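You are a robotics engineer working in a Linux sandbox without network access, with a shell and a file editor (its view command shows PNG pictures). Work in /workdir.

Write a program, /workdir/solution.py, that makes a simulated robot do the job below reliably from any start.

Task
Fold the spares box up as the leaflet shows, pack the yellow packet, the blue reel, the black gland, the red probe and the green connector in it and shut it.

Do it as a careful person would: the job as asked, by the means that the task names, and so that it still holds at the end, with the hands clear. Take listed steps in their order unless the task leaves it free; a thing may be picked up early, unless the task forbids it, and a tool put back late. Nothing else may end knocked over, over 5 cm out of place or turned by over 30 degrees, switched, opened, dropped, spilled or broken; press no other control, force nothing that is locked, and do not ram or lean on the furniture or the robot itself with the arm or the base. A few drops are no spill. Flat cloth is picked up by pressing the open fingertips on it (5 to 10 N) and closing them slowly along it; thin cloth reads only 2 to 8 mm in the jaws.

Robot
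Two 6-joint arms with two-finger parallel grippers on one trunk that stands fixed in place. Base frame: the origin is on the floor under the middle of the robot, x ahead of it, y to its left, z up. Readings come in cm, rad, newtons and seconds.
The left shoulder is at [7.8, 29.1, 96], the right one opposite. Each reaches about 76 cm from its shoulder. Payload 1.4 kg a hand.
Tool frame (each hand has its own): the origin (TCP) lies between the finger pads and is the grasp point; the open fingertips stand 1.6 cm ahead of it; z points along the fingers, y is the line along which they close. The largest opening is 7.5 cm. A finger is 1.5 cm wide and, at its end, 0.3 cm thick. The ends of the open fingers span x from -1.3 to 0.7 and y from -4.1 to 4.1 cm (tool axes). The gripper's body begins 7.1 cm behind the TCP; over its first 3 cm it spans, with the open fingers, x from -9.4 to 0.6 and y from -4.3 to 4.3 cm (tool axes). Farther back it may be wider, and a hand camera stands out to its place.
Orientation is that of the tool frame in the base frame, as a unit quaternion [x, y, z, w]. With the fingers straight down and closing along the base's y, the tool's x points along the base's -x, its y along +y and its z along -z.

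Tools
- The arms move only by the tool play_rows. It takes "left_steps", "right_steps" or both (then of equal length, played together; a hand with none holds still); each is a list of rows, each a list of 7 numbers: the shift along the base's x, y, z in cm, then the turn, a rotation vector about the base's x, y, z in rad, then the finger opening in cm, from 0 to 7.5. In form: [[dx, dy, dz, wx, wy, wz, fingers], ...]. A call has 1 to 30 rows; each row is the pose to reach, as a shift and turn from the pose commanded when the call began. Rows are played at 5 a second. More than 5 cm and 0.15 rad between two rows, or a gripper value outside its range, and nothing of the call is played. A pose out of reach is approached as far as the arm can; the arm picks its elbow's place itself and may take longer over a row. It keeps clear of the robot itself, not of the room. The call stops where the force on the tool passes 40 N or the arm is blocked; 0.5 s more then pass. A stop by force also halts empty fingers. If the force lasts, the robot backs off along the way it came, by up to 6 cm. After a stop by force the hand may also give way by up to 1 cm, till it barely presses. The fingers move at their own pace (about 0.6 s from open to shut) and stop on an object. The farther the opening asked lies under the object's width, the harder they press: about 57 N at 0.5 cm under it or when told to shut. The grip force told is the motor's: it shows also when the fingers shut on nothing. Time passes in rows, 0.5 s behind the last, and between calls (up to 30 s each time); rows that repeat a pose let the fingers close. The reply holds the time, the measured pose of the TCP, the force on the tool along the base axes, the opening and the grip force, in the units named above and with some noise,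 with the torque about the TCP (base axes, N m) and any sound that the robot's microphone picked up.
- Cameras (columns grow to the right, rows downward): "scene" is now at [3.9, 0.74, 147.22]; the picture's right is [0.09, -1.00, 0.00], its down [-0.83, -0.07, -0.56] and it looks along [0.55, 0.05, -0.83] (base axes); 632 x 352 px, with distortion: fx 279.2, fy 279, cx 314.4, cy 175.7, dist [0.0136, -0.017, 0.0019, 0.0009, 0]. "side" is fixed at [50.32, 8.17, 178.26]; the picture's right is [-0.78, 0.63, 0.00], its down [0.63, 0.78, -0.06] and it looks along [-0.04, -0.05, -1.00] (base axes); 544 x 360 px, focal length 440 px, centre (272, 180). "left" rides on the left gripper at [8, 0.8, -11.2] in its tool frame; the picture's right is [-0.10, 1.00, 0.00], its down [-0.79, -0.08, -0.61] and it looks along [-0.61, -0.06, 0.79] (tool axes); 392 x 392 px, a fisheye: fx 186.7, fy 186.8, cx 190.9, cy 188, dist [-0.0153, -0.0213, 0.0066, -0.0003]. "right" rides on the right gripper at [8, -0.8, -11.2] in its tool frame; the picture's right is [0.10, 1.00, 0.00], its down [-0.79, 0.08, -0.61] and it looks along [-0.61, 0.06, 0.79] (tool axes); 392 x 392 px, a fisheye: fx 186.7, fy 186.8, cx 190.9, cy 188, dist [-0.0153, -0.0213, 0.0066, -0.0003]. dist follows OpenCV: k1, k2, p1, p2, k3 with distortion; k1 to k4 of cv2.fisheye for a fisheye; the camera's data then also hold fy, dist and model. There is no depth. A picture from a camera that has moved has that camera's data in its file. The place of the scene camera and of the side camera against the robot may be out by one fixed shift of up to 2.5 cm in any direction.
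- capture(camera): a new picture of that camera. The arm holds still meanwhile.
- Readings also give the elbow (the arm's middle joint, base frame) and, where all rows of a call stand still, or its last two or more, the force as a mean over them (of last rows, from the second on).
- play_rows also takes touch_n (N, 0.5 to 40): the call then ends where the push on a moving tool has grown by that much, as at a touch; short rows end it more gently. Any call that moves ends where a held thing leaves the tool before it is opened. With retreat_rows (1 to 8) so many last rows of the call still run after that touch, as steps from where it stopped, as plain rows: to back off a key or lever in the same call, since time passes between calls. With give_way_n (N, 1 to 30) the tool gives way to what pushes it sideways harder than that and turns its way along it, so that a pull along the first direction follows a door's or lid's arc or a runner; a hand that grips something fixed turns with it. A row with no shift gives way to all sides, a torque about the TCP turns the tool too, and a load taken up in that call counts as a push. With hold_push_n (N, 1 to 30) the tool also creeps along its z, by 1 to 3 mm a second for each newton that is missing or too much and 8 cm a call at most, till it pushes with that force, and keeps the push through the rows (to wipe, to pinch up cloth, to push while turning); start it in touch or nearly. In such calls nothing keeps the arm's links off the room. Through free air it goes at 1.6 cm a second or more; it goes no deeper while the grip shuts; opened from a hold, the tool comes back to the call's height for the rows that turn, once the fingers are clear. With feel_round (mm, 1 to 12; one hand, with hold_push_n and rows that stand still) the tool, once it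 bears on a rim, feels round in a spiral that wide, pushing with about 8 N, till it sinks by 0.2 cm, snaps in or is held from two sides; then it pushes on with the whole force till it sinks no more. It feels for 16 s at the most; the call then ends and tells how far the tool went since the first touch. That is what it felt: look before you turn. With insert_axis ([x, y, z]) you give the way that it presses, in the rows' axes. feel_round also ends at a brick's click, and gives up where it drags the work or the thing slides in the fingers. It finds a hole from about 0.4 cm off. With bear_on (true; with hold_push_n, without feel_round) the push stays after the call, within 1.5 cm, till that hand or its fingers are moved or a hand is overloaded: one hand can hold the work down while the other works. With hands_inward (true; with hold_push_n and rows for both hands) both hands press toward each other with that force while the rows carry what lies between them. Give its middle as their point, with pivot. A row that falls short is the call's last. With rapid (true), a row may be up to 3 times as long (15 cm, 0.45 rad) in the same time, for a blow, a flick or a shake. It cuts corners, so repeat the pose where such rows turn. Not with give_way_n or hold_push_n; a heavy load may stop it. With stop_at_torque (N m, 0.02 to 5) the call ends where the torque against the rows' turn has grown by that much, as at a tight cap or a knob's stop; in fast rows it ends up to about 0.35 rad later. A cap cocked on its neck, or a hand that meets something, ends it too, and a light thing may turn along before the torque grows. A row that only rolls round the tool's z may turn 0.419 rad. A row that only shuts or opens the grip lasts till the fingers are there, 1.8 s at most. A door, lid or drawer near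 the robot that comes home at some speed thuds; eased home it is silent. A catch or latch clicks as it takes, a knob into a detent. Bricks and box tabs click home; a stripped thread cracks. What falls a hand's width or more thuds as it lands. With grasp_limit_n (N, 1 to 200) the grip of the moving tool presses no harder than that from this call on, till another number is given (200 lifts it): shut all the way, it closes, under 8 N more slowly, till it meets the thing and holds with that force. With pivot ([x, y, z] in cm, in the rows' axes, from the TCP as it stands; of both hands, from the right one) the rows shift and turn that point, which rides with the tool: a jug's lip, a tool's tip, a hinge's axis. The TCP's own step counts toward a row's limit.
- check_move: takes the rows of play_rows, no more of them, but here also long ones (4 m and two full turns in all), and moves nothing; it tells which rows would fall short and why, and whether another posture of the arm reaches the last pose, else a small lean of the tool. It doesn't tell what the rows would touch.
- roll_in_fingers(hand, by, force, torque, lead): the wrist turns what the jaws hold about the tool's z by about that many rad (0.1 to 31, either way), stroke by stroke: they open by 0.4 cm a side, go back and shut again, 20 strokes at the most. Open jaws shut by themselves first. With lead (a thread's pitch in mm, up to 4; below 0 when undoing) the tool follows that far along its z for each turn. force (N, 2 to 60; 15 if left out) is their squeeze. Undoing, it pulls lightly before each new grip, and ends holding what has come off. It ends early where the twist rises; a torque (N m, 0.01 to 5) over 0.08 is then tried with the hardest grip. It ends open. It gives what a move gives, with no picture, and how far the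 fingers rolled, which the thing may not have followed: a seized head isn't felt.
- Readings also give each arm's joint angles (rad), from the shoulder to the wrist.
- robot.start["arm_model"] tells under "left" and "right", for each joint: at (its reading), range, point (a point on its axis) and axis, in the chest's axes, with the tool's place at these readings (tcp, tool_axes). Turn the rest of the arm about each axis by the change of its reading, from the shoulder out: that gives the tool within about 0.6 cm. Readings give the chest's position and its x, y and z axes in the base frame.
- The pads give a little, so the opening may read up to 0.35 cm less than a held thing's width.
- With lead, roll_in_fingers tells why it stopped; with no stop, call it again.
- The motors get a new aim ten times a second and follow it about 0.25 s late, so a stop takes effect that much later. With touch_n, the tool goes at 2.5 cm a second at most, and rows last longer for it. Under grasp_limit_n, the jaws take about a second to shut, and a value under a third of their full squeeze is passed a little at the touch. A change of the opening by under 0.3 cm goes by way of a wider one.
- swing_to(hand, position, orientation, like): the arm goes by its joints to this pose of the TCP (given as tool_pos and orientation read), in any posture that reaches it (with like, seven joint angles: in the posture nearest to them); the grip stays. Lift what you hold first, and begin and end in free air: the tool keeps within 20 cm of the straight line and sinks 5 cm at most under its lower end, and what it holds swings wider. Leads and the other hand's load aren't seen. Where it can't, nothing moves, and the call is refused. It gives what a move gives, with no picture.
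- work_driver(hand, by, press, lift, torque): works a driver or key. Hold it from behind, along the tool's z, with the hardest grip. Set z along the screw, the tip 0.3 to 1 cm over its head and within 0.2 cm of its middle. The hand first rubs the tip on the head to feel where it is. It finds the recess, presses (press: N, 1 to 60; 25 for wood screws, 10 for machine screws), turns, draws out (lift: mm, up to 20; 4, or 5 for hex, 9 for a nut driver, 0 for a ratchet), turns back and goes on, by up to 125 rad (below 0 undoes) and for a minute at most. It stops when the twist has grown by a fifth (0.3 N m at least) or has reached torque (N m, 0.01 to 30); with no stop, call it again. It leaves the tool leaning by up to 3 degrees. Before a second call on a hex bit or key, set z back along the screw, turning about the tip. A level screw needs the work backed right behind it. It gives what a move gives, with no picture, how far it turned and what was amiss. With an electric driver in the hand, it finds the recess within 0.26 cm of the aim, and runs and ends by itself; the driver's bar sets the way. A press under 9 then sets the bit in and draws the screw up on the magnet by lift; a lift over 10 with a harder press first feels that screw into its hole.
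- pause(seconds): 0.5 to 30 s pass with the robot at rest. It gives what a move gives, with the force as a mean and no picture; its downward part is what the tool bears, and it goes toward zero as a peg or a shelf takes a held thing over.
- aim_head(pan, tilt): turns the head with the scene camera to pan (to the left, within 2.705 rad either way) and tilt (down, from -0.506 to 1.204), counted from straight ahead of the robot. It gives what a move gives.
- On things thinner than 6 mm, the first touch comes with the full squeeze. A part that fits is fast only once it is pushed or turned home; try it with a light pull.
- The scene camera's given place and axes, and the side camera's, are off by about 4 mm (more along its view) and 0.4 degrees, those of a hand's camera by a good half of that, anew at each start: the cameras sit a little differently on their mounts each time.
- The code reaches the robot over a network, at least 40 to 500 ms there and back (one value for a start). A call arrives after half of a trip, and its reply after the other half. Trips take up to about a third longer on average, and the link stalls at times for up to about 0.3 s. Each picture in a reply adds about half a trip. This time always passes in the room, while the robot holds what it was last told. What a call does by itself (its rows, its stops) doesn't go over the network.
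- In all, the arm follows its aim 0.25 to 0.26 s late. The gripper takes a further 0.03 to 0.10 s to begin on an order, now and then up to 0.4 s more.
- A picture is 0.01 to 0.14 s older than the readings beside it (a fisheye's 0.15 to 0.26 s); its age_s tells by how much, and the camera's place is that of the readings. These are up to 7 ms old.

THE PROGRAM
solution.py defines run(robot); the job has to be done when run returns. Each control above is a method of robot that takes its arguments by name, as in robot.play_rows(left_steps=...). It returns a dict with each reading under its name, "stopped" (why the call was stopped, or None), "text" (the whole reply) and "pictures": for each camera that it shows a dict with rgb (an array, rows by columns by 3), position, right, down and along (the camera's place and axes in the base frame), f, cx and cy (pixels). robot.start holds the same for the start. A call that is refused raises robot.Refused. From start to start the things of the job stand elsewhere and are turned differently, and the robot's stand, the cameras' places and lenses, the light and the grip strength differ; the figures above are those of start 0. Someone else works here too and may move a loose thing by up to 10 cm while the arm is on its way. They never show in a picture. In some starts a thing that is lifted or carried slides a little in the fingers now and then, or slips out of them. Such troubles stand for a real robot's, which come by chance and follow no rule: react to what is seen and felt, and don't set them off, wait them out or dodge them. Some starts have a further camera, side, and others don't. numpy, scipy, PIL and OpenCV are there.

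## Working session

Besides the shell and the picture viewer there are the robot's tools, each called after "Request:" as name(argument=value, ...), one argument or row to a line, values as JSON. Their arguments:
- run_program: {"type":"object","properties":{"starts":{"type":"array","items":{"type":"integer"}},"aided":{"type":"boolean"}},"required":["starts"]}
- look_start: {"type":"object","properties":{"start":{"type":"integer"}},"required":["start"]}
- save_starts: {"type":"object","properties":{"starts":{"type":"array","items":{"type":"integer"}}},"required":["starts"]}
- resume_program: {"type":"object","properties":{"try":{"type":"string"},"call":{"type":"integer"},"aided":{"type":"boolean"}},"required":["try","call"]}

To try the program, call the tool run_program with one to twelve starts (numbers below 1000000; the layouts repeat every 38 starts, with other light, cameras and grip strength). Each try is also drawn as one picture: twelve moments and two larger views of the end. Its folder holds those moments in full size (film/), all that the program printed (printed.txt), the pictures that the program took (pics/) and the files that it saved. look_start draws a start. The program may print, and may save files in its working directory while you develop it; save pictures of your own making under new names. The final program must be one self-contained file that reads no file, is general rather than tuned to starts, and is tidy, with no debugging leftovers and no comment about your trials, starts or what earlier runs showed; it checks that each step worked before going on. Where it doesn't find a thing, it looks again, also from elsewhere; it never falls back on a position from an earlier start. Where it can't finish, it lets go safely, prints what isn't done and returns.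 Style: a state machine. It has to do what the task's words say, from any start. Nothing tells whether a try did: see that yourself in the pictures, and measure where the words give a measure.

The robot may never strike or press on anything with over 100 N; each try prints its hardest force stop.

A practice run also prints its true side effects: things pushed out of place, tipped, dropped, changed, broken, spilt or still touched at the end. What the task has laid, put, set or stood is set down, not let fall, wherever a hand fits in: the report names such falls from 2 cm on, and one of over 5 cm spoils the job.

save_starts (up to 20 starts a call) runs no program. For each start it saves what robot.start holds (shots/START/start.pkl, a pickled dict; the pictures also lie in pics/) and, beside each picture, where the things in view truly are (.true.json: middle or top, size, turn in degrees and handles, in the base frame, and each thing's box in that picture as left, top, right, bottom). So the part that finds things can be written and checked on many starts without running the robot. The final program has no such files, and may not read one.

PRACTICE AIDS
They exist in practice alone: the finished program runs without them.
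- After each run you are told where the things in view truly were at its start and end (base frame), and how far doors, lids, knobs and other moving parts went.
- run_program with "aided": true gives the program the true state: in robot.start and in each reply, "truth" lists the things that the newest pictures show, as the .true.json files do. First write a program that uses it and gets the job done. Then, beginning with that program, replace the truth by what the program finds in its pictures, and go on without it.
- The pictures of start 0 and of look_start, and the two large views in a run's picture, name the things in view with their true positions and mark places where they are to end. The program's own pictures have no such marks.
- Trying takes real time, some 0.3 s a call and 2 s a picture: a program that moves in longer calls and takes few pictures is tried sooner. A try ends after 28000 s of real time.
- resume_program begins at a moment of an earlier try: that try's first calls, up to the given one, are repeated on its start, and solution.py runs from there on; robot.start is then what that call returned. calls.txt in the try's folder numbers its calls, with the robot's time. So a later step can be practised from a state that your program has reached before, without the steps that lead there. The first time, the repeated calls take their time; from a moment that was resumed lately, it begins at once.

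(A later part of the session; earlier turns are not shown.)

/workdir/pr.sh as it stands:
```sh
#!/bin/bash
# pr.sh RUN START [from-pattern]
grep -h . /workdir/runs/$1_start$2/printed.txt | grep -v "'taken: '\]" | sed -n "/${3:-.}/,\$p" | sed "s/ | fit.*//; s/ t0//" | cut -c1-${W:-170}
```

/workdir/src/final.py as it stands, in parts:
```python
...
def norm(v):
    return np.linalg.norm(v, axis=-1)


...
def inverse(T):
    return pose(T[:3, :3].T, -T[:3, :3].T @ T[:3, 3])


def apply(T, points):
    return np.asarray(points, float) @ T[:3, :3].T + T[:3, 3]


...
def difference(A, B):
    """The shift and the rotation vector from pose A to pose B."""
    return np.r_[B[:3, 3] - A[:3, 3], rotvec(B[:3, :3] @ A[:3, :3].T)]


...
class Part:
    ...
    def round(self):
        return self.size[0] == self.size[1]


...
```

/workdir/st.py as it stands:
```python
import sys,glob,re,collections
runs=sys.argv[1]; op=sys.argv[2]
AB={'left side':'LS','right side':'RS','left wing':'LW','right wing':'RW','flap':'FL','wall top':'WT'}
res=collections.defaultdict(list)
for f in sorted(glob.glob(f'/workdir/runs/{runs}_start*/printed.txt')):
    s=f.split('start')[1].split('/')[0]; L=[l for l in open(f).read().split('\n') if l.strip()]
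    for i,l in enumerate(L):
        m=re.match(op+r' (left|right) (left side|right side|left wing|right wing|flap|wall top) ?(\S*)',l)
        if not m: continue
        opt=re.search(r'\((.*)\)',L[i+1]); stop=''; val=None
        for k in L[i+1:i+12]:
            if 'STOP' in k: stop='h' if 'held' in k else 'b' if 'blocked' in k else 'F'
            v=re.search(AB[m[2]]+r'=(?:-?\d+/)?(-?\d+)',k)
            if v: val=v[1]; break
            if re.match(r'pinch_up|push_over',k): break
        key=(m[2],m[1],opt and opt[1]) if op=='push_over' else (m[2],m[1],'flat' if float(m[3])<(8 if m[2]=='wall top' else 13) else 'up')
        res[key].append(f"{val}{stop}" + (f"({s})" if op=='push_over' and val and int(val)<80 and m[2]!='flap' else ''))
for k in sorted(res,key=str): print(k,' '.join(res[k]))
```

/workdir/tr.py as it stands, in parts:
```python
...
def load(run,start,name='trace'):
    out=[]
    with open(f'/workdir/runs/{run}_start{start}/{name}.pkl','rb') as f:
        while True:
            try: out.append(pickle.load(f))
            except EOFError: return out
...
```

```bash
cd /workdir && cat p/6_bench.py; grep -n "def measure" -A75 p/4_see.py
```

```text
# ------------------------------------------------------------------ the bench

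CAMERA = vec(8, 0, -11.2)           # a hand's camera in the tool frame
SIGHT = unit(vec(-0.14, 0, 1))      # the middle of what it sees past the fingers


def looking(eye, target, azimuth):
    """The waypoint that has the hand's camera at the eye and the target in sight."""
    R, sight = facing(azimuth), unit(target - eye)
    R = turn(np.cross(R @ SIGHT, sight), np.degrees(np.arccos(R @ SIGHT @ sight))) @ R
    return Way.to(eye, R, WIDE, at=CAMERA)


class Bench:
    """What is known of the table, the box and the parts, and the looking that finds it out."""

    # For the left arm, and mirrored for the right: where its camera is put for calibration and which way it faces.
    STATIONS = ((28, 20, 104, -20), (34, 32, 100, -75), (26, 2, 103, 0), (44, 26, 102, -110), (30, 0, 101, 25),
                (39, 12, 103, -60), (22, 26, 98, -45), (40, 14, 106, 40), (28, -2, 101, -30), (40, 22, 101, -10),
                (34, 10, 98, -95), (24, 12, 96, 20))
    # Likewise for a search: where the camera is put, which spot it looks at and which way it faces.
    LOOKOUTS = (((33, 18, 104), (48, 26), 0), ((42, 22, 104), (62, 6), -35), ((36, 22, 102), (28, 0), -90),
                ((30, 36, 102), (34, 44), 30))

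    def __init__(self, rig):
        self.rig = rig
        self.box = None
        self.hoped = {}     # the angles that the hinges being worked on should come to
        self.places = {}    # each part's pose on the table, with X along its length
        self.room = self.front_edge = self.left_edge = self.leaflet = None

    @property
    def sense(self):
        """1 if the box has its lid to the robot's right and its right side toward the robot, else -1."""
        return -np.sign(self.box.pose[0, 0])

    def overview(self):
        """A picture from the head with the arms out of the way."""
        self.rig.travel({arm: Way.to(vec(26, 44 * arm.side, 102), facing(20 * arm.side, 10)) for arm in self.rig.arms})
        return self.rig.view()

    def find_blank(self):
        for pan in (0, 0.4, -0.4):
            self.rig.take(self.rig.robot.aim_head(pan=pan, tilt=1.0))
            view = self.overview()
            box, share = fit_box([view], search_box(view, Box(table_pose(45, 0, 0)), np.arange(0, 360, 4)))
            if share > 0.5:
                self.box = box
                self.map_table(view)
                return view
        raise Stuck('the flat box is not to be seen')

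    def map_table(self, view):
        """Finds the table's edges, the leaflet's foot and how much room there is round each spot, parts aside."""
        pixels, (x, y, _) = view.project(PLAN), np.moveaxis(PLAN, 2, 0)
        blank = cv2.dilate(sample(box_mask(view, self.box), pixels), np.ones((5, 5))) > 127
        bare = cv2.morphologyEx(sample(np.uint8(view.table) * 255, pixels), cv2.MORPH_OPEN, np.ones((3, 3))) > 127
        free = cv2.morphologyEx(np.uint8(bare | blank), cv2.MORPH_CLOSE, np.ones((3, 3)))
        labels = cv2.connectedComponents(free, connectivity=4)[1]
        free = labels == np.bincount(labels[blank]).argmax()
        ahead = np.abs(y[0]) < 32
        self.front_edge = np.percentile(np.where(free, x, 99).min(0)[ahead], 60)
        self.left_edge = np.median(np.where(free, y, -99).max(1)[np.abs(x[:, 0] - self.front_edge - 20) < 15])
        self.rig.shelf = vec(self.front_edge + 24, self.left_edge + 1)
        far = np.where(free & ahead, x, 0).max(0)
        far = np.where((far > 50) & (y[0] < self.left_edge - 3), far, 99)
        self.rig.horizon = y[0], -cv2.dilate(-far, np.ones((7, 1))).ravel()
        self.leaflet = np.percentile(far[np.abs(y[0]) < 22], 20)
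        for place in self.places.values():
            free |= norm(PLAN - place[:3, 3]) < 5
        free &= (x >= self.front_edge) & (y <= self.left_edge)
        self.room = cv2.distanceTransform(np.uint8(np.pad(free, 1)), cv2.DIST_L2, 5)[1:-1, 1:-1] * PLAN_CELL

    def calibrate(self, overview):
        """Tells whether the arms and cameras could be calibrated on the flat blank."""
        rig, calibration = self.rig, Calibration(self.rig, self.box)
        middle = apply(self.box.pose, (0, 6, 0))
        shift = np.clip(middle - (44, -2, TABLE), (-2, -12, 0), (4, 4, 0))
        calibration.add_view(overview)
        for arm in rig.arms:
            for number, (x, y, z, azimuth) in enumerate(self.STATIONS):
                ways = (looking(vec(x, y * arm.side, z) + share * shift, middle, azimuth * arm.side) for share in (1, 0))
                if way := next((way for way in ways if arm.margin([way]) > 0.7), None):
                    arm.travel(way)
                    arm.go(way, hold=1)
                    if calibration.add_view(rig.view(arm)) and number < 3:
                        calibration.solve()
            calibration.add_view(self.overview())
        if not calibration.finish():
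            return False
        for arm in rig.arms:
            def plan(y, tilt):
                point = apply(calibration.box.pose, (0, y, CARD))
                return [Way.to(point, facing(bearing(point - arm.chain.shoulder), tilt), 0, -14 * Z)]

            way, = arm.plan(plan, product(vec(-4, -14, 8, 20) * arm.side * self.sense, (10, 25, 40)), 2)
            way = arm.eased(way)
            arm.press(way)
            calibration.add_touch(arm, way.push)
            arm.rise()
            self.overview()
        calibration.solve(2)
        self.box = calibration.box
        return True

    def watch(self, height=92, aside=26):
        """Pictures of the box from the head and from both its ends."""
        middle = apply(self.box.pose, (0, 4, 0))
        x, y = np.clip(middle[0] - 6, 30, 38), np.clip(middle[1], -10, 10)
        self.rig.travel({arm: arm.plan(lambda back: [Way.to(vec(x - back, y + aside * arm.side, height),
                                                            facing(-80 * arm.side, 35))], product((0, 3, 6, 9)))[0]
                         for arm in self.rig.arms})
        return [self.rig.view(arm) for arm in (None, *self.rig.arms)]

    def look(self):
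        """Measures anew where the box stands and how far the hinges that were worked on are folded."""
        for stand, doubted in (((), {}), ((98, 30), self.box.angles)):
            box, share = measure(self.watch(*stand), self.box, doubted | self.hoped)
            if share > 0.45:
                self.box, self.hoped = box, {}
                return
        raise Stuck('the box no longer stands as it should')

    @contextmanager
    def working(self, hoped):
        """Wraps a piece of work on the box, which is measured afterwards."""
        self.hoped = hoped
        yield
        self.look()

    def spot(self, view, part, around, within):
        """What looks most like the part near a point: how much so, less for a long way off, and its pose."""
        x, y, _ = np.moveaxis(FINE_PLAN, 2, 0)
        allowed = (norm(FINE_PLAN - around) < within) & (x > self.front_edge - 4) & (y < self.left_edge + 2)
        found = [(overlap - 0.003 * norm(place[:3, 3] - around), place) for overlap, place in sightings(view, part, allowed)
                 if not any(arm.hides(view.pose[:3, 3], place[:3, 3] + Z) for arm in self.rig.arms)]
        worth, place = max(found, key=lambda sighting: sighting[0], default=(0, np.eye(4)))
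        return worth, pose(None, CARD * Z * (norm(self.box.surface() - place[:3, 3]).min() < 1)) @ place

    def search_views(self):
        yield self.overview()
        for (eye, target, azimuth), arm in product(self.LOOKOUTS, self.rig.arms):
            way = looking(vec(*eye) * (1, arm.side, 1), vec(*target, TABLE) * (1, arm.side, 1), azimuth * arm.side)
            if arm.margin([way]) > 1:
                arm.travel(way)
                arm.go(way, hold=1)
                yield self.rig.view(arm)
                self.overview()

    def find_parts(self, parts):
        """Looks for these parts from the head and, as long as one is in doubt, from elsewhere."""
        best = dict.fromkeys(parts, (0, None))
        for view in self.search_views():
            for part in parts:
                sighting = self.spot(view, part, self.places.get(part, self.box.pose)[:3, 3], 70)
                best[part] = max(best[part], sighting, key=lambda sighting: sighting[0])
            if all(worth > 0.6 for worth, _ in best.values()):
                break
        for part, (worth, place) in best.items():
            if worth < 0.35:
                raise Stuck(f'the {part.name} is not to be seen')
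            self.places[part] = place

    def locate(self, part, arm):
        """Looks with a hand's camera for a part near where it should lie, and tells whether it is there."""
        expected = self.places[part]
        worth, place = self.spot(self.rig.view(arm), part, expected[:3, 3], 13)
        if worth > 0.35:
            twist = bearing(expected[:, 0]) - bearing(place[:, 0])
            self.places[part] = place @ pose(turn(Z, twist if part.round else 180 * round(twist / 180)))
        return worth > 0.35
211:def measure(views, box, hoped):
212-    """The box as the pictures show it and the share of its outline that fits, given how it was and the angles
213-    hoped for at the hinges that were worked on."""
214-    def best(boxes):
215-        return max(boxes, key=partial(likeness, views))
216-
217-    guesses = [box, box.changed(None, hoped)][:1 + bool(hoped)]
218-    fits = [fit_box(views, guess) for guess in guesses]
219-    if max(share for _, share in fits) < 0.64:
220-        fits += [fit_box(views, search_box(views[0], guess, np.arange(-21, 22, 3), 11)) for guess in guesses]
221-    box = best(box for box, _ in fits)
222-    for name in hoped:
223-        box = best([box, *(box.changed(None, angles) for angles in folds(name))])
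224-    box, _ = fit_box(views, box, (4,))
225-    for step, name in product((4, 2), hoped):
226-        box = best(box.changed(None, {name: box.angles[name] + change}) for change in (0, -step, step))
227-    return fit_box(views, box, (3, 3), [name for name in hoped if box.angles[name] < 45])
```

```bash
cd /workdir && for s in 0 34 15; do echo "=== $s"; W=200 ./pr.sh 060 $s 'roll_front' | head -48; done
```

```text
=== 0
roll_front
     rolled [ 3.7 -5.3  4.2] FW=91 WT=76 IW=24 LS=88 RS=92 LFE=92? RFE=120 @40.6,-0.3,182 gap 4.15 f3 [-3.8, 5.7, 17.7] [0.1, 0.9, 19.5]
     down 0 8 [ 3.8 -5.2  4.4] FW=91 WT=75 IW=26 LS=88 RS=92 LFE=92? RFE=119 @40.6,-0.3,182 gap 3.90 f6 [-6.7, 8.2, 25.9] [0.2, -0.2, 20.0]
     down -3 12 [ 4.  -5.8  3.9] FW=91 WT=74 IW=28 LS=88 RS=92 LFE=92? RFE=118 @40.6,-0.3,182 gap 3.91 f6 [-4.5, 1.6, 27.3] [0.6, 0.0, 20.6]
     down 3 12 [ 3.9 -5.2  4.2] FW=91 WT=73 IW=29 LS=88 RS=92 LFE=92? RFE=116 @40.6,-0.3,182 gap 3.85 f6 [-4.9, 8.8, 27.5] [0.4, -0.5, 19.6]
     down -5 16 [ 4.1 -6.1  3.6] FW=91 WT=69 IW=36 LS=88 RS=92 LFE=92? RFE=114 @40.6,-0.4,182 gap 3.86 f5 [-3.8, 0.2, 28.4] [-0.9, 0.9, 20.9]
     down 4 16 [ 3.9 -5.1  3.6] FW=91 WT=57 IW=57 LS=88 RS=92 LFE=92? RFE=109 @40.6,-0.4,182 gap 3.95 f13 [-3.7, 6.3, 26.9] [0.1, 0.2, 20.3]
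   ! 326 row 6 (row 6: meets the robot's body; short by 0.7 cm and 0.035 rad)"]
   STOP 326 row 7 (left hand): the force on the tool passed its limit at 40 N (th [1.0, 0.1, 0.7] [1.0, -0.7, 0.2]
recover
  look 650s FW=96/64 WT=-4/42 IW=5/74 BW=0/-11 RS=76/87 POSE -1.9 -9.2 52.0 TILT 39 @30.9,5.7,158 share 0.03
   <right (0,) 0.7>
  look 657s FW=80/63 WT=60/46 IW=6/69 BW=-9/-12 LID=2/-1? FL=74/0? LS=114/87 LFE=100/87 LBE=66/94? LW=114/0? RS=114/87 RFE=80/87 RBE=-18/91 RW=74/0? POSE -11.7 -20.7 76.1 TILT 37 @21.2,-1.3,178 share 
Stopped because the box no longer stands as it should. Not done: rolling over the front wall, folding in the wings and the flap, raising the lid, packing the parts, shutting the box.
Not packed: yellow packet, blue reel, black gland, red probe, green connector.
   ! 341 row 4 (row 4: joint 4 at its end ; short by 2.7 cm and 0.0 rad)', 'heard: thud']
   ! 342 row 2 (row 2: joint 4 at its end ; short by 1.6 cm and 0.0 rad)']
FINAL FRONT the box no longer stands as it should FW=63 WT=46 IW=69 BW=-12 LS=87 LFE=87 LBE=94? RS=87 RFE=87 RBE=91 @7.9,32.5,57 t160
END sim 680 real 470 cpu 56 
=== 34
roll_front
     rolled [ 3.8 -5.4  3.7] FW=89 WT=67 IW=50 LS=86 RS=92 LFE=91? RFE=104 @39.8,0.3,182 gap 4.02 f6 [-2.1, 2.3, 11.5] [-1.0, 0.2, 21.2]
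   STOP 753 row 2 (left hand): the held thing left the tool; the commanded pose i [1.1, -0.8, 2.9] [1.6, 1.2, 0.1]
     down 0 8 [ 4.4 -6.3  1.6] FW=88 WT=83 IW=65 LS=88 RS=88 LFE=91? RFE=89 @39.8,0.5,183 gap 3.73 f1 [1.3, -1.7, 2.2] [-1.4, 0.0, 23.6]
lock_front
     squeezed [ 4.3 -7.   1.5] FW=90 WT=69 IW=111 LS=88 RS=88 LFE=91? RFE=90 @39.8,0.5,182 gap 0.84 f55 [0.2, -0.1, 2.7] [-0.7, -0.1, 23.4]
     relaxed [ 4.  -7.   1.5] FW=90 WT=71 IW=109 LS=88 RS=88 LFE=91? RFE=90 @39.8,0.5,182 gap 0.87 f19 [-0.7, 0.0, 1.0] [-0.5, -0.1, 23.1]
   <right (-7.5, 33, 10, -25) 1.6>
   ! 767 row 2 (row 2: meets the other arm; short by 1.7 cm and 0.017 rad)']
   ! 769 row 1 (row 1: meets the other arm; short by 2.3 cm and 0.017 rad)']
   STOP 776 row 6 (right hand): the force on the tool passed its limit at 41 N (t [-0.2, 1.4, -0.3] [0.7, 0.4, 1.8]
recover
  look 1647s FW=58/88 WT=50/64 IW=56/90 RS=76/88 POSE 6.6 -4.5 87.1 TILT 29 @37.0,13.1,187 share 0.05
   <right (0,) 0.5>
  look 1654s FW=68/88 WT=78/63 IW=46/89 BW=90/1? LID=37/1? FL=50/0? LS=88/88 LFE=-6/89 LBE=90/92 LW=23/0? RS=64/88 RFE=46/89 RBE=90/86 RW=42/0? POSE -2.8 -5.5 102.7 TILT 34 @28.9,15.8,204 share 0.02
Stopped because the box no longer stands as it should. Not done: rolling over the front wall, folding in the wings and the flap, raising the lid, packing the parts, shutting the box.
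Not packed: yellow packet, blue reel, black gland, red probe, green connector.
   ! 791 row 4 (row 4: joint 4 at its end ; short by 2.9 cm and 0.0 rad)', 'heard: thud']
   ! 792 row 2 (row 2: joint 4 at its end ; short by 2.8 cm and 0.0 rad)']
FINAL FRONT the box no longer stands as it should FW=50 WT=46 IW=63 LS=88 LFE=88 LBE=92 RS=77 RFE=87 RBE=86 @33.9,22.7,107 t7
END sim 1677 real 1244 cpu 309 
=== 15
roll_front
     rolled [-3.7 -5.4  4. ] FW=91 WT=62 IW=42 LS=92 RS=86 LFE=121 RFE=93? @39.7,-1.1,359 gap 4.11 f0 [-0.2, -0.8, 19.9] [-4.7, -7.5, 19.8]
     down 0 8 [-3.7 -5.4  4.2] FW=91 WT=60 IW=45 LS=92 RS=86 LFE=120 RFE=93? @39.7,-1.1,359 gap 3.78 f6 [0.0, -0.4, 19.3] [-6.1, -7.8, 27.6]
     down -3 12 [-3.9 -5.9  3.9] FW=91 WT=59 IW=48 LS=92 RS=86 LFE=118 RFE=93? @39.7,-1.1,359 gap 3.81 f5 [-0.5, 0.2, 20.6] [-5.1, -4.2, 27.4]
     down 3 12 [-3.9 -5.4  3.9] FW=91 WT=58 IW=50 LS=92 RS=86 LFE=116 RFE=93? @39.7,-1.1,359 gap 3.75 f4 [-0.6, 0.4, 20.0] [-5.3, -9.0, 28.4]
   ! 391 row 8 (row 8: meets the robot's body; short by 1.0 cm and 0.035 rad)"]
     down -5 16 [-4.  -6.2  3.6] FW=91 WT=54 IW=58 LS=92 RS=86 LFE=112 RFE=93? @39.7,-1.1,359 gap 3.72 f2 [0.4, -0.3, 20.8] [-3.4, -1.7, 29.8]
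     down 4 16 [-3.9 -5.3  3.5] FW=91 WT=51 IW=67 LS=92 RS=86 LFE=108 RFE=93? @39.7,-1.1,359 gap 3.76 f3 [-0.5, 0.2, 20.6] [-3.7, -9.2, 27.9]
   STOP 397 row 2 (right hand): the held thing left the tool; the commanded pose  [-0.1, -0.3, -0.4] [-1.4, -1.2, -0.4]
   ! 399 row 9 (row 9: meets the robot's body; short by 0.5 cm and 0.017 rad)"]
     down 0 22 [-5.4 -6.3  0.2] FW=88 WT=67 IW=82 LS=88 RS=88 LFE=89 RFE=93? @39.8,-1.4,0 gap 3.72 f0 [-1.0, -1.7, 21.2] [4.4, 5.0, 4.5]
lock_front
     squeezed [-5.2 -6.9  0.6] FW=90 WT=66 IW=114 LS=88 RS=88 LFE=90 RFE=93? @39.9,-1.3,1 gap 0.85 f50 [-0.5, -0.7, 21.6] [-0.4, -1.3, -1.4]
     relaxed [-4.4 -6.8  0.8] FW=90 WT=64 IW=116 LS=88 RS=88 LFE=90 RFE=93? @40.0,-1.3,1 gap 0.89 f8 [-1.4, -0.7, 21.5] [-2.2, -1.7, 0.7]
   <left (-7.5, 33, 10, -10) 1.8>
   ! 411 row 1 (row 1: meets the other arm; short by 1.2 cm and 0.017 rad)']
   ! 413 row 1 (row 1: meets the other arm; short by 1.9 cm and 0.0 rad)']
   STOP 419 row 28 (left hand): the force on the tool passed its limit at 40 N (t [0.8, 0.2, 3.0] [-0.3, 1.0, -0.3]
recover
  look 882s FW=50/52 WT=49/36 IW=56/68 @39.7,-2.2,2 
roll_front
     rolled [-4.  -5.4  4.9] FW=94 WT=34 IW=54 LS=80 RS=81 LFE=124 RFE=89? @39.6,-1.4,2 gap 3.57 f0 [-1.2, 0.1, 19.5] [-5.8, -8.8, 23.6]
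     down 0 8 [-4.2 -5.5  4.9] FW=94 WT=36 IW=54 LS=81 RS=81 LFE=125 RFE=89? @39.6,-1.4,2 gap 3.54 f0 [0.7, -1.0, 17.4] [-8.8, -9.1, 32.8]
   STOP 447 row 5 (right hand): the force on the tool passed its limit at 42 N (t [1.3, 0.5, 0.1] [-0.2, 0.0, 2.5]
recover
  look 929s FW=54/54 WT=48/37 IW=52/62 @39.7,-0.7,0 
roll_front
     rolled [-4.  -5.4  4.9] FW=94 WT=32 IW=57 LS=81 RS=80 LFE=118 RFE=93? @39.5,0.2,0 gap 3.65 f0 [0.1, -1.3, 19.2] [-7.2, -7.1, 22.2]
     down 0 8 [-4.  -5.7  4.9] FW=94 WT=34 IW=57 LS=81 RS=81 LFE=118 RFE=93? @39.5,0.2,0 gap 3.63 f0 [0.5, -0.5, 19.2] [-8.5, -7.5, 31.5]
     down -3 12 [-4.2 -6.2  4.6] FW=94 WT=35 IW=57 LS=82 RS=82 LFE=119 RFE=93? @39.5,0.2,0 gap 3.70 f2 [0.4, -0.1, 20.1] [-8.1, -2.9, 34.0]
   STOP 478 row 6 (right hand): the force on the tool passed its limit at 40 N (t [-0.7, 0.6, -1.1] [-0.6, -1.0, 2.5]
recover
  look 980s FW=54/54 WT=46/38 IW=52/62 @39.6,0.4,359 
roll_front
     rolled [-4.  -5.4  4.9] FW=94 WT=32 IW=59 LS=81 RS=81 LFE=118 RFE=93? @39.4,1.2,359 gap 3.60 f1 [-0.1, -0.6, 18.7] [-5.3, -8.4, 21.9]
     down 0 8 [-4.1 -5.6  4.8] FW=94 WT=34 IW=57 LS=82 RS=82 LFE=119 RFE=93? @39.4,1.2,359 gap 3.61 f0 [0.7, -0.2, 18.5] [-8.0, -7.2, 30.6]
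     down -3 12 [-4.2 -6.1  4.6] FW=94 WT=35 IW=57 LS=82 RS=82 LFE=119 RFE=93? @39.4,1.2,359 gap 3.64 f1 [-0.1, -0.3, 19.0] [-6.5, -4.3, 33.9]
     down 3 12 [-4.2 -5.5  4.7] FW=93 WT=38 IW=55 LS=83 RS=83 LFE=120 RFE=93? @39.5,1.2,359 gap 3.59 f0 [0.5, -1.2, 19.8] [-7.6, -10.0, 33.9]
   ! 512 row 7 (row 7: meets the robot's body; short by 0.6 cm and 0.017 rad)"]
     down -5 16 [-4.3 -6.3  4.4] FW=93 WT=40 IW=56 LS=84 RS=84 LFE=120 RFE=93? @39.5,1.2,359 gap 3.62 f1 [-0.6, -0.3, 18.9] [-8.1, -3.9, 34.9]
   STOP 515 row 8 (right hand): the force on the tool passed its limit at 43 N (t [1.1, 0.1, 0.4] [-0.5, -0.1, 3.2]
recover
  look 1038s FW=54/54 WT=50/38 IW=50/62 @39.5,1.2,358 
drag 
  look 1064s WT=50/36 IW=50/62 @39.8,-2.1,359 
roll_front
     rolled [-3.9 -5.4  4.9] FW=94 WT=32 IW=58 LS=81 RS=82 LFE=118 RFE=93? @39.7,-1.1,0 gap 3.58 f1 [-0.6, -0.9, 18.8] [-5.8, -6.1, 19.2]
     down 0 8 [-4.1 -5.6  4.9] FW=94 WT=34 IW=57 LS=82 RS=82 LFE=118 RFE=93? @39.7,-1.1,0 gap 3.56 f0 [-0.3, -0.4, 18.7] [-6.8, -7.1, 29.7]
```

```bash
cd /workdir && for s in 0 34 15 20 2 8 14 21 5; do echo "=== $s"; grep -h . runs/060_start$s/printed.txt | sed -n '1,/rolled/p' | grep -A3 -E "^push_over|^fold_ear.*front|^roll" | grep -E "look|rolled|<|push" | cut -c1-130; done
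```

```text
=== 0
push_over left left side 153 18 16
   <left (0, 28, -90) 2.2>
  look 313s LS=84/84? LFE=-1/-1 LBE=1/-1? @39.2,4.8,185 
push_over right right side 153 18 16
   <right (0, 18, -90) 2.1>
  look 365s RS=68/67? RFE=0/-1 RBE=1/0 @39.2,4.8,186 
push_over right right side 153 18 19
   <right (0, 18, -90) 2.3>
  look 412s RS=70/73? RFE=0/-1 RBE=1/-0 @39.4,4.8,186 
push_over right right side 153 18 22
   <right (0, 18, -90) 2.3>
   <left (30, 5, 90, 8) 1.4>
   <left (30, 12, 0, 8) 1.8>
  look 593s WT=15/14 LS=86/85? LFE=94/92 RS=76/75 RFE=90/90 @40.0,0.5,182 
     rolled [ 3.7 -5.3  4.2] FW=91 WT=76 IW=24 LS=88 RS=92 LFE=92? RFE=120 @40.6,-0.3,182 t0 gap 4.15 f3 [-3.8, 5.7, 17.7] [0.1, 0
=== 34
push_over left left side 153 18 16
   <left (0, 18, -90) 2.3>
  look 1292s LS=84/83? LFE=-1/-1 LBE=1/-1? @35.8,4.9,185 
push_over right right side 153 18 16
   <right (-10, 28, -90) 0.7>
  look 1341s RS=72/70? RFE=0/-1 RBE=3/1 @35.9,5.0,186 
push_over right right side 153 18 19
   <right (0, 18, -90) 1.8>
  look 1390s RS=74/74? RFE=-0/-1 RBE=2/0 @36.0,5.0,186 
push_over right right side 153 18 22
   <right (0, 18, -90) 2.1>
  look 1441s RS=74/75? RFE=0/-1 RBE=3/0 @36.1,5.1,186 
   <left (30, 12, 0, 8) 1.6>
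   <left (30, 12, 0, 8) 1.9>
  look 1572s WT=15/10 LS=84/84? LFE=92/91 RS=76/76? RFE=88/90 @39.5,0.6,182 
     rolled [ 3.8 -5.4  3.7] FW=89 WT=67 IW=50 LS=86 RS=92 LFE=91? RFE=104 @39.8,0.3,182 t0 gap 4.02 f6 [-2.1, 2.3, 11.5] [-1.0, 0
=== 15
push_over right right side 153 18 16
   <right (0, 28, 90) 2.8>
  look 502s RS=82/83? RFE=0/-1 RBE=3/-1? @38.3,-5.0,352 
push_over left left side 153 18 16
   <left (-10, 18, 90) 2.0>
  look 551s LS=68/69? LFE=1/-1 LBE=3/0 @38.4,-5.0,351 
push_over left left side 153 18 19
   <left (0, 18, 90) 2.2>
  look 602s LS=70/73? LFE=3/-1 LBE=1/0 @38.5,-5.0,351 
push_over left left side 153 18 22
   <left (0, 18, 90) 2.3>
  look 651s LS=70/74? LFE=2/-1 LBE=1/0 @38.5,-5.0,351 
   <right (30, 20, 0, 8) 1.4>
   <right (30, -3, 90, 0) 1.3>
  look 790s WT=14/12 LS=76/74? LFE=90/90 RS=84/84? RFE=96/93 @39.8,-1.9,359 
     rolled [-3.7 -5.4  4. ] FW=91 WT=62 IW=42 LS=92 RS=86 LFE=121 RFE=93? @39.7,-1.1,359 t0 gap 4.11 f0 [-0.2, -0.8, 19.9] [-4.7,
=== 20
push_over left left side 153 18 16
   <left (0, 18, -90) 1.4>
  look 406s LS=82/83? LFE=-1/-1 LBE=1/-1? @39.5,2.8,187 
push_over right right side 153 18 16
   <right (0, 18, -90) 2.3>
  look 460s RS=70/68? RFE=1/-1 RBE=1/0 @39.7,2.8,188 
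push_over right right side 153 18 19
   <right (0, 18, -90) 2.3>
  look 517s RS=70/71? RFE=2/-1 RBE=2/0 @39.9,2.8,188 
push_over right right side 153 18 22
   <right (0, 18, -90) 2.2>
  look 572s RS=70/74? RFE=2/-1 RBE=4/0 @39.9,2.8,188 
   <left (30, 5, 90, 8) 2.1>
   <left (30, 12, 0, 8) 1.7>
  look 733s WT=14/13 LS=84/84? LFE=94/96 RS=76/75 RFE=94/93 @39.9,-0.2,182 
     rolled [ 3.8 -5.3  4.2] FW=91 WT=59 IW=44 LS=87 RS=91 LFE=96? RFE=120 @39.3,-0.1,181 t0 gap 4.15 f1 [-3.3, 4.7, 16.4] [-0.6, 
=== 2
push_over left left side 153 18 16
   <left (0, 18, -90) 2.2>
  look 446s LS=84/86? LFE=-5/-6 LBE=-4/-6? @37.4,4.8,187 
push_over right right side 153 18 16
   <right (-10, 18, -90) 1.8>
  look 502s RS=84/83? RFE=1/-1 RBE=1/-1 @37.5,4.7,187 
   <left (30, 5, 90, 8) 1.6>
   <left (30, 12, 0, 8) 1.9>
  look 662s WT=15/11 LS=88/86? LFE=98/95 RS=84/84 RFE=96/94 @40.4,0.5,182 
     rolled [ 3.7 -5.5  3.2] FW=81 WT=67 IW=57 LS=92 RS=92 LFE=95? RFE=93 @40.9,-0.3,182 t0 gap 4.13 f2 [-1.0, -1.4, 8.7] [-0.8, -
=== 8
push_over left left side 153 18 16
   <left (0, 18, -90) 2.3>
  look 407s LS=82/82? LFE=-0/-1 LBE=1/-1? @37.7,5.0,188 
push_over right right side 153 18 16
   <right (-10, 18, -90) 1.8>
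  look 456s RS=86/84? RFE=-0/-1 RBE=-2/-1 @37.7,4.9,188 
   <left (30, 12, 0, 8) 1.4>
   <left (30, 12, 0, 8) 1.9>
  look 587s WT=12/12 LS=84/83? LFE=90/90 RS=84/85 RFE=92/90 @40.2,0.6,181 
     rolled [ 3.7 -5.7  3.4] FW=82 WT=62 IW=60 LS=92 RS=91 LFE=90? RFE=96 @39.5,0.0,181 t0 gap 4.29 f8 [-0.9, 1.5, 11.4] [-0.9, 0.
=== 14
push_over left left side 153 18 16
   <left (0, 18, -90) 2.1>
  look 342s LS=86/85? LFE=-3/-4 LBE=-3/-4? @38.3,4.3,189 
push_over right right side 153 18 16
   <right (0, 18, -90) 1.2>
  look 392s RS=86/82? RFE=-4/-1 RBE=0/-1 @38.3,4.3,189 
   <left (30, 5, 90, 8) 2.0>
   <left (30, 12, 0, 8) 1.8>
  look 538s WT=15/12 LS=86/86? LFE=96/95 RS=82/83 RFE=90/93 @40.1,0.5,183 
     rolled [ 3.2 -5.2  3.4] FW=82 WT=72 IW=52 LS=91 RS=90 LFE=95? RFE=89 @41.0,-0.5,182 t0 gap 4.15 f2 [2.9, -1.6, 6.3] [-0.5, 0.
=== 21
push_over left left side 153 18 16
   <left (0, 18, -90) 2.3>
  look 621s LS=82/82? LFE=-1/-1 LBE=1/-1? @38.1,4.0,187 
push_over right right side 153 18 16
   <right (0, 18, -90) 1.0>
  look 667s RS=68/68? RFE=1/-1 RBE=2/0 @38.4,4.0,188 
push_over right right side 153 18 19
   <right (0, 18, -90) 2.3>
  look 713s RS=74/76? RFE=2/-1 RBE=3/-0 @38.4,4.1,188 
push_over right right side 153 18 22
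   <right (0, 18, -90) 2.3>
  look 758s RS=76/77? RFE=1/-1 RBE=3/-0 @38.5,4.1,189 
   <left (30, 12, 0, 8) 2.1>
   <left (30, 12, 0, 8) 1.8>
  look 886s WT=13/13 LS=84/83? LFE=92/91 RS=78/77? RFE=94/93 @39.8,0.4,182 
     rolled [ 3.7 -5.3  3.9] FW=91 WT=66 IW=41 LS=88 RS=92 LFE=91? RFE=113 @40.9,0.8,182 t0 gap 4.08 f0 [-2.3, 2.2, 12.6] [0.0, 1.
=== 5
push_over left left side 153 18 16
   <left (0, 18, -90) 1.9>
  look 581s LS=82/82? LFE=-0/-1 LBE=0/-1? @38.4,5.0,189 
push_over right right side 153 18 16
   <right (0, 18, -90) 1.1>
  look 629s RS=62/66? RFE=4/-0 RBE=-0/0 @38.6,5.0,190 
push_over right right side 153 18 19
   <right (0, 18, -90) 2.2>
  look 678s RS=70/72? RFE=4/-1 RBE=-4/0 @38.7,5.1,190 
push_over right right side 153 18 22
   <right (0, 18, -90) 2.3>
  look 729s RS=64/68? RFE=4/-1 RBE=0/0 @38.7,5.0,190 
```

```bash
cd /workdir && cat > q7.py <<'E'
from tr import *
run=sys.argv[1]
for s in sys.argv[2:]:
    s,_,k=s.partition(':')
    L=load(run,s); ns=[r['n'] for r in L if 'push_over' in r['who'] and 'travel' in r['who'] and r['arms'] and len([1 for a in r['arms'].values() if a['goal']])==1]
    ns=[n for i,n in enumerate(ns) if i==0 or n-ns[i-1]>8]
    for kk in (k or '1').split(','):
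        n0=ns[int(kk)]; n1=[r['n'] for r in L if r['n']>n0 and 'rise' in r['who']][0]
        print('==',s,kk)
        for r in L:
            if n0+2<r['n']<n1-1 and ('settle' not in r['who'] or r['n']>n0+6):
                B=inverse(r['box'])
                for n,a in r['arms'].items():
                    if a['goal'] is None: continue
                    G,gap,push,at=a['goal']; d=difference(a['read'],a['cmd'])
                    print(r['n'],n[0],r['who'][1][:6],'goal',apply(B@G,at),'is',apply(B@a['pose'],at),'rot',np.degrees(B[:3,:3]@difference(G,a['pose'])[3:]).round(0),'cmd %.1f/%.0f'%(norm(d[:3]),np.degrees(norm(d[3:]))),'ff',(B[:3,:3]@push).round(0),'F',(B[:3,:3]@a['force']).round(0))
E
python3 q7.py 060 0:0,1,3 2:1 8:1 14:1 5:1,3 | cut -c1-170
```

```text
== 0 0
156 l push_o goal [-9.07 -3.    3.99] is [-8.74 -3.21  3.4 ] rot [-0. -1.  0.] cmd 3.6/8 ff [ 4. -0. -1.] F [-7.  2. -1.]
160 l settle goal [-8.21 -3.    3.86] is [-7.73 -3.23  3.67] rot [-1. -1. -0.] cmd 2.7/6 ff [ 4. -0. -2.] F [-0.  0.  0.]
161 l settle goal [-8.21 -3.    3.86] is [-7.76 -3.19  3.72] rot [-1. -1. -0.] cmd 2.4/5 ff [ 4. -0. -2.] F [-2. -0. -1.]
162 l push_o goal [-5.99 -3.    2.32] is [-7.05 -2.98  2.55] rot [0. 2. 0.] cmd 7.7/15 ff [  3.  -0. -14.] F [-4. -1. 10.]
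== 0 1
182 r push_o goal [9.24 3.   3.99] is [8.51 2.96 4.21] rot [ 0.  2. -1.] cmd 2.5/5 ff [-4.  0. -1.] F [3. 1. 1.]
184 r settle goal [8.28 3.   3.87] is [7.56 2.9  3.93] rot [ 0.  1. -0.] cmd 1.7/3 ff [-4.  0. -2.] F [3. 1. 2.]
185 r settle goal [8.28 3.   3.87] is [7.58 2.87 3.94] rot [-0.  1. -0.] cmd 1.2/3 ff [-4.  0. -2.] F [2. 0. 2.]
186 r settle goal [8.28 3.   3.87] is [7.75 2.85 3.96] rot [-0.  1.  0.] cmd 0.8/2 ff [-4.  0. -2.] F [ 1. -0.  2.]
187 r settle goal [8.28 3.   3.87] is [7.93 2.92 3.91] rot [-1.  1.  0.] cmd 0.6/1 ff [-4.  0. -2.] F [2. 0. 1.]
188 r push_o goal [5.96 3.   2.25] is [9.31 4.53 0.25] rot [ 3. -7.  0.] cmd 2.0/3 ff [ -4.   0. -16.] F [ 4. -1.  8.]
== 0 3
229 r push_o goal [8.09 3.   3.82] is [7.07 2.89 3.77] rot [-0.  2. -0.] cmd 1.7/3 ff [-4. -0. -2.] F [2. 2. 1.]
231 r settle goal [7.64 3.   3.66] is [6.78 2.81 3.67] rot [-0.  2. -0.] cmd 0.9/2 ff [-4.  0. -2.] F [ 1. -1.  1.]
232 r settle goal [7.64 3.   3.66] is [7.15 2.9  3.62] rot [-0.  1.  0.] cmd 0.6/1 ff [-4.  0. -2.] F [ 2. -1.  2.]
233 r settle goal [7.64 3.   3.66] is [7.48 3.1  3.68] rot [0. 0. 0.] cmd 0.6/1 ff [-4.  0. -2.] F [ 2. -1.  2.]
234 r settle goal [7.64 3.   3.66] is [7.57 3.   3.7 ] rot [0. 0. 0.] cmd 0.5/1 ff [-4.  0. -2.] F [ 1. -1.  1.]
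== 2 1
212 r push_o goal [9.56 3.   4.02] is [9.02 3.14 4.48] rot [ 0.  1. -1.] cmd 2.6/6 ff [-4.  0. -1.] F [4. 2. 2.]
216 r settle goal [8.42 3.   3.92] is [7.99 2.8  3.9 ] rot [-0.  1.  0.] cmd 0.8/2 ff [-4.  0. -1.] F [ 1. -0.  3.]
217 r settle goal [8.42 3.   3.92] is [8.34 2.85 3.76] rot [-0.  0.  0.] cmd 0.7/1 ff [-4.  0. -1.] F [ 1. -0.  2.]
218 r push_o goal [5.97 3.   2.27] is [7.64 3.03 1.92] rot [ 1. -3.  0.] cmd 3.7/4 ff [ -4.  -0. -16.] F [ 3. -1. 13.]
== 8 1
228 r push_o goal [9.41 3.   4.02] is [8.52 2.68 4.24] rot [-1.  2. -0.] cmd 2.3/5 ff [-4.  0. -1.] F [ 3.  1. -0.]
232 r settle goal [8.33 3.   3.89] is [7.87 2.82 3.87] rot [-1.  1.  0.] cmd 0.7/1 ff [-4.  0. -2.] F [ 0. -1.  1.]
233 r settle goal [8.33 3.   3.89] is [7.96 2.82 3.89] rot [-1.  1.  0.] cmd 0.7/1 ff [-4.  0. -2.] F [ 1. -0.  2.]
234 r push_o goal [5.97 3.   2.27] is [7.27 3.13 2.18] rot [ 1. -2.  0.] cmd 3.9/4 ff [ -4.   0. -16.] F [ 3. -2. 14.]
== 14 1
181 r push_o goal [9.24 3.   3.99] is [8.63 3.05 4.17] rot [-0.  1. -0.] cmd 2.5/5 ff [-4.  0. -1.] F [4. 2. 1.]
185 r settle goal [8.28 3.   3.87] is [7.93 2.91 3.94] rot [-0.  1.  0.] cmd 1.3/3 ff [-4.  0. -2.] F [2. 2. 1.]
186 r settle goal [8.28 3.   3.87] is [7.98 2.96 3.98] rot [-0.  0. -0.] cmd 1.1/3 ff [-4.  0. -2.] F [2. 1. 1.]
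187 r push_o goal [5.96 3.   2.25] is [7.99 3.52 1.76] rot [ 2. -4. -0.] cmd 3.1/3 ff [ -4.   0. -16.] F [ 5.  0. 14.]
== 5 1
302 r push_o goal [9.18 3.   3.99] is [8.57 3.1  4.47] rot [ 0.  1. -1.] cmd 2.4/5 ff [-4.  0. -1.] F [3. 1. 1.]
306 r settle goal [8.25 3.   3.86] is [8.   2.84 3.9 ] rot [-1.  1. -0.] cmd 0.8/2 ff [-4.  0. -2.] F [1. 1. 1.]
307 r settle goal [8.25 3.   3.86] is [8.21 2.82 3.95] rot [-0. -0.  0.] cmd 0.8/2 ff [-4.  0. -2.] F [2. 1. 2.]
308 r push_o goal [5.96 3.   2.25] is [9.29 4.31 0.02] rot [ 3. -6.  1.] cmd 1.7/3 ff [ -4.  -0. -16.] F [ 3. -0. 10.]
== 5 3
348 r push_o goal [8.09 3.   3.82] is [6.78 2.79 4.15] rot [-0.  3. -0.] cmd 1.7/3 ff [-4.  0. -2.] F [ 2. -0.  1.]
350 r settle goal [7.64 3.   3.66] is [6.25 2.69 3.69] rot [-0.  3.  0.] cmd 0.3/1 ff [-4.  0. -2.] F [-1. -0. -1.]
351 r settle goal [7.64 3.   3.66] is [7.09 2.9  3.51] rot [-0.  1.  0.] cmd 0.2/1 ff [-4.  0. -2.] F [-0.  0. -1.]
352 r settle goal [7.64 3.   3.66] is [7.29 2.95 3.49] rot [ 0.  1. -0.] cmd 0.3/1 ff [-4.  0. -2.] F [-0.  0. -0.]
353 r settle goal [7.64 3.   3.66] is [7.4  2.79 3.6 ] rot [-1.  1. -0.] cmd 0.3/0 ff [-4.  0. -2.] F [-1. -1. -0.]
354 r push_o goal [5.96 3.   2.25] is [7.82 4.28 0.29] rot [ 3. -3.  0.] cmd 2.5/3 ff [ -5.  -0. -21.] F [ 3. -0. 10.]
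```

```bash
cd /workdir && python3 st.py '05[6-9]' push_over 2>&1 | grep -i side | head -50; diff <(sed -n '/def push_over/,/def fold_ear/p' snap/a/final.py) <(sed -n '/def push_over/,/def fold_ear/p' snap/b/final.py)
```

```text
('left side', 'left', '-10, 18, 150') 23(0) 76b(0)
('left side', 'left', '-10, 18, 90') 86 88
('left side', 'left', '0, 18, -90') 139 84 85 87 88 83
('left side', 'left', '0, 18, 120') 147 147 146 144 86 86 87 86 88 88 89 89
('left side', 'left', '0, 18, 150') 82 81 82 87 91
('left side', 'left', '0, 18, 60') 149
('left side', 'left', '0, 18, 90') 89
('left side', 'left', '10, 18, -60') 85 91
('right side', 'right', '-10, 18, -150') 76b(15)
('right side', 'right', '-10, 18, -90') 146 85 86 86 80 87 88 89 89 86 75(7) 88
('right side', 'right', '-20, 18, -90') 88
('right side', 'right', '0, 18, -120') 74b(15) 88 90
('right side', 'right', '0, 18, -60') 150 152 151 90
('right side', 'right', '0, 18, -90') 151 88 89 89 86 86 88 91
('right side', 'right', '10, 18, -120') 86
('right side', 'right', '10, 18, -150') 153
('right side', 'right', '10, 18, -60') 95
25,27c25,31
<         rolls = (0, 180, 30, -30, 150, -150, 60, -60, 120, -120, 90, -90)
<         options = product((10, 0, -10, -20), (18, 8), rolls) if out[0] else product((25, 12, 0), (0, 15, 30), (90, -90))
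<         ways = arm.plan(plan, [option for option in options if (FINGERS[:32] @ turned(*option).T @ -out).max() < 1.25])
---
>         if out[0]:
>             options = sorted(product((0, 10, -10), (18, 28, 8), range(-150, 181, 30)),
>                              key=lambda o: abs(abs(o[2]) - 90) / 30 + abs(o[0] - 4) / 10 + abs(o[1] - 20) / 12)
>         else:
>             options = product((25, 12, 0), (0, 15, 30), (90, -90))
>         options = [option for option in options if (FINGERS[:32] @ turned(*option).T @ -out).max() < 1.25]
>         ways = [arm.eased(way) for way in arm.plan(plan, options, 0.9)]
30d33
<         arm.go(*ways[2:-5], step=1, hold=1)
31a35,37
>             arm.go(*ways[2:10], step=1)
>             arm.settle(ways[10], 0.06)
>             arm.go(*ways[11:-5], step=1, hold=1)
33a40
>             arm.go(*ways[2:-5], step=1)
```

```bash
cd /workdir && ls runs | grep 059 | tr '\n' ' '; python3 - <<'E'
from tr import *
import glob
for d in sorted(glob.glob('/workdir/runs/05[89]_start*')):
    run,s=d.split('/')[-1].split('_start')
    L=load(run,s); looks=[l for l in load(run,s,'log') if l['kind']=='look']
    for r in L:
        if 'push_over' in r['who'] and r['k'].get('hold')==1 and 'settle' not in r['who']:
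            B=inverse(r['box'])
            for n,a in r['arms'].items():
                if a['goal'] is None: continue
                G,gap,push,at=a['goal']; d=difference(a['read'],a['cmd']); g=apply(B@G,at)
                if abs(g[1])>6: continue
                l=[l for l in looks if l['n']>r['n']]
                print(run,s,n[0],'goal',g,'is',apply(B@a['pose'],at),'cmd %.1f'%norm(d[:3]),'ff',(B[:3,:3]@push).round(0),'F',(B[:3,:3]@a['force']).round(0),'->',l and round(l[0]['true'][1]['left side' if g[0]<0 else 'right side']),(r['stop'] or '')[20:50])
E
```

```text
059_start0 059_start1 059_start12 059_start14 059_start15 059_start2 059_start20 059_start21 059_start34 059_start5 059_start7 059_start8 058 1 l goal [-5.9  -3.    2.14] is [-5.97 -3.19  2.31] cmd 9.2 ff [  4.  -0. -16.] F [-5.  1. 16.] -> 86 
058 1 r goal [5.96 3.   2.25] is [5.95 3.16 2.63] cmd 4.5 ff [ -4.   0. -16.] F [ 4.  0. 18.] -> 86 
058 14 l goal [-5.9  -3.    2.14] is [-6.15 -3.1   2.34] cmd 9.3 ff [  4.  -0. -16.] F [-5. -1. 14.] -> 87 
058 14 r goal [5.97 3.   2.27] is [6.29 3.28 2.63] cmd 4.6 ff [ -4.  -0. -16.] F [ 5. -0. 16.] -> 85 
058 15 r goal [ 6.   -3.    2.32] is [ 9.14 -2.73  2.65] cmd 0.0 ff [ -4.   0. -16.] F [ 1. -1. -0.] -> 76 ight hand): the arm was blocke
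058 15 r goal [ 5.91 -3.    2.15] is [ 6.34 -3.51  2.27] cmd 8.3 ff [ -4.  -0. -16.] F [ 4. -0. 17.] -> 86 
058 15 l goal [-5.97  3.    2.27] is [-6.29  2.97  2.56] cmd 4.4 ff [  4.   0. -16.] F [-5.  0. 15.] -> 86 Traceback (most recent call last):
  File "<stdin>", line 5, in <module>
  File "/workdir/tr.py", line 6, in load
    with open(f'/workdir/runs/{run}_start{start}/{name}.pkl','rb') as f:
         ~~~~^^^^^^^^^^^^^^^^^^^^^^^^^^^^^^^^^^^^^^^^^^^^^^^^^^^^^
FileNotFoundError: [Errno 2] No such file or directory: '/workdir/runs/058_start2/log.pkl'
```

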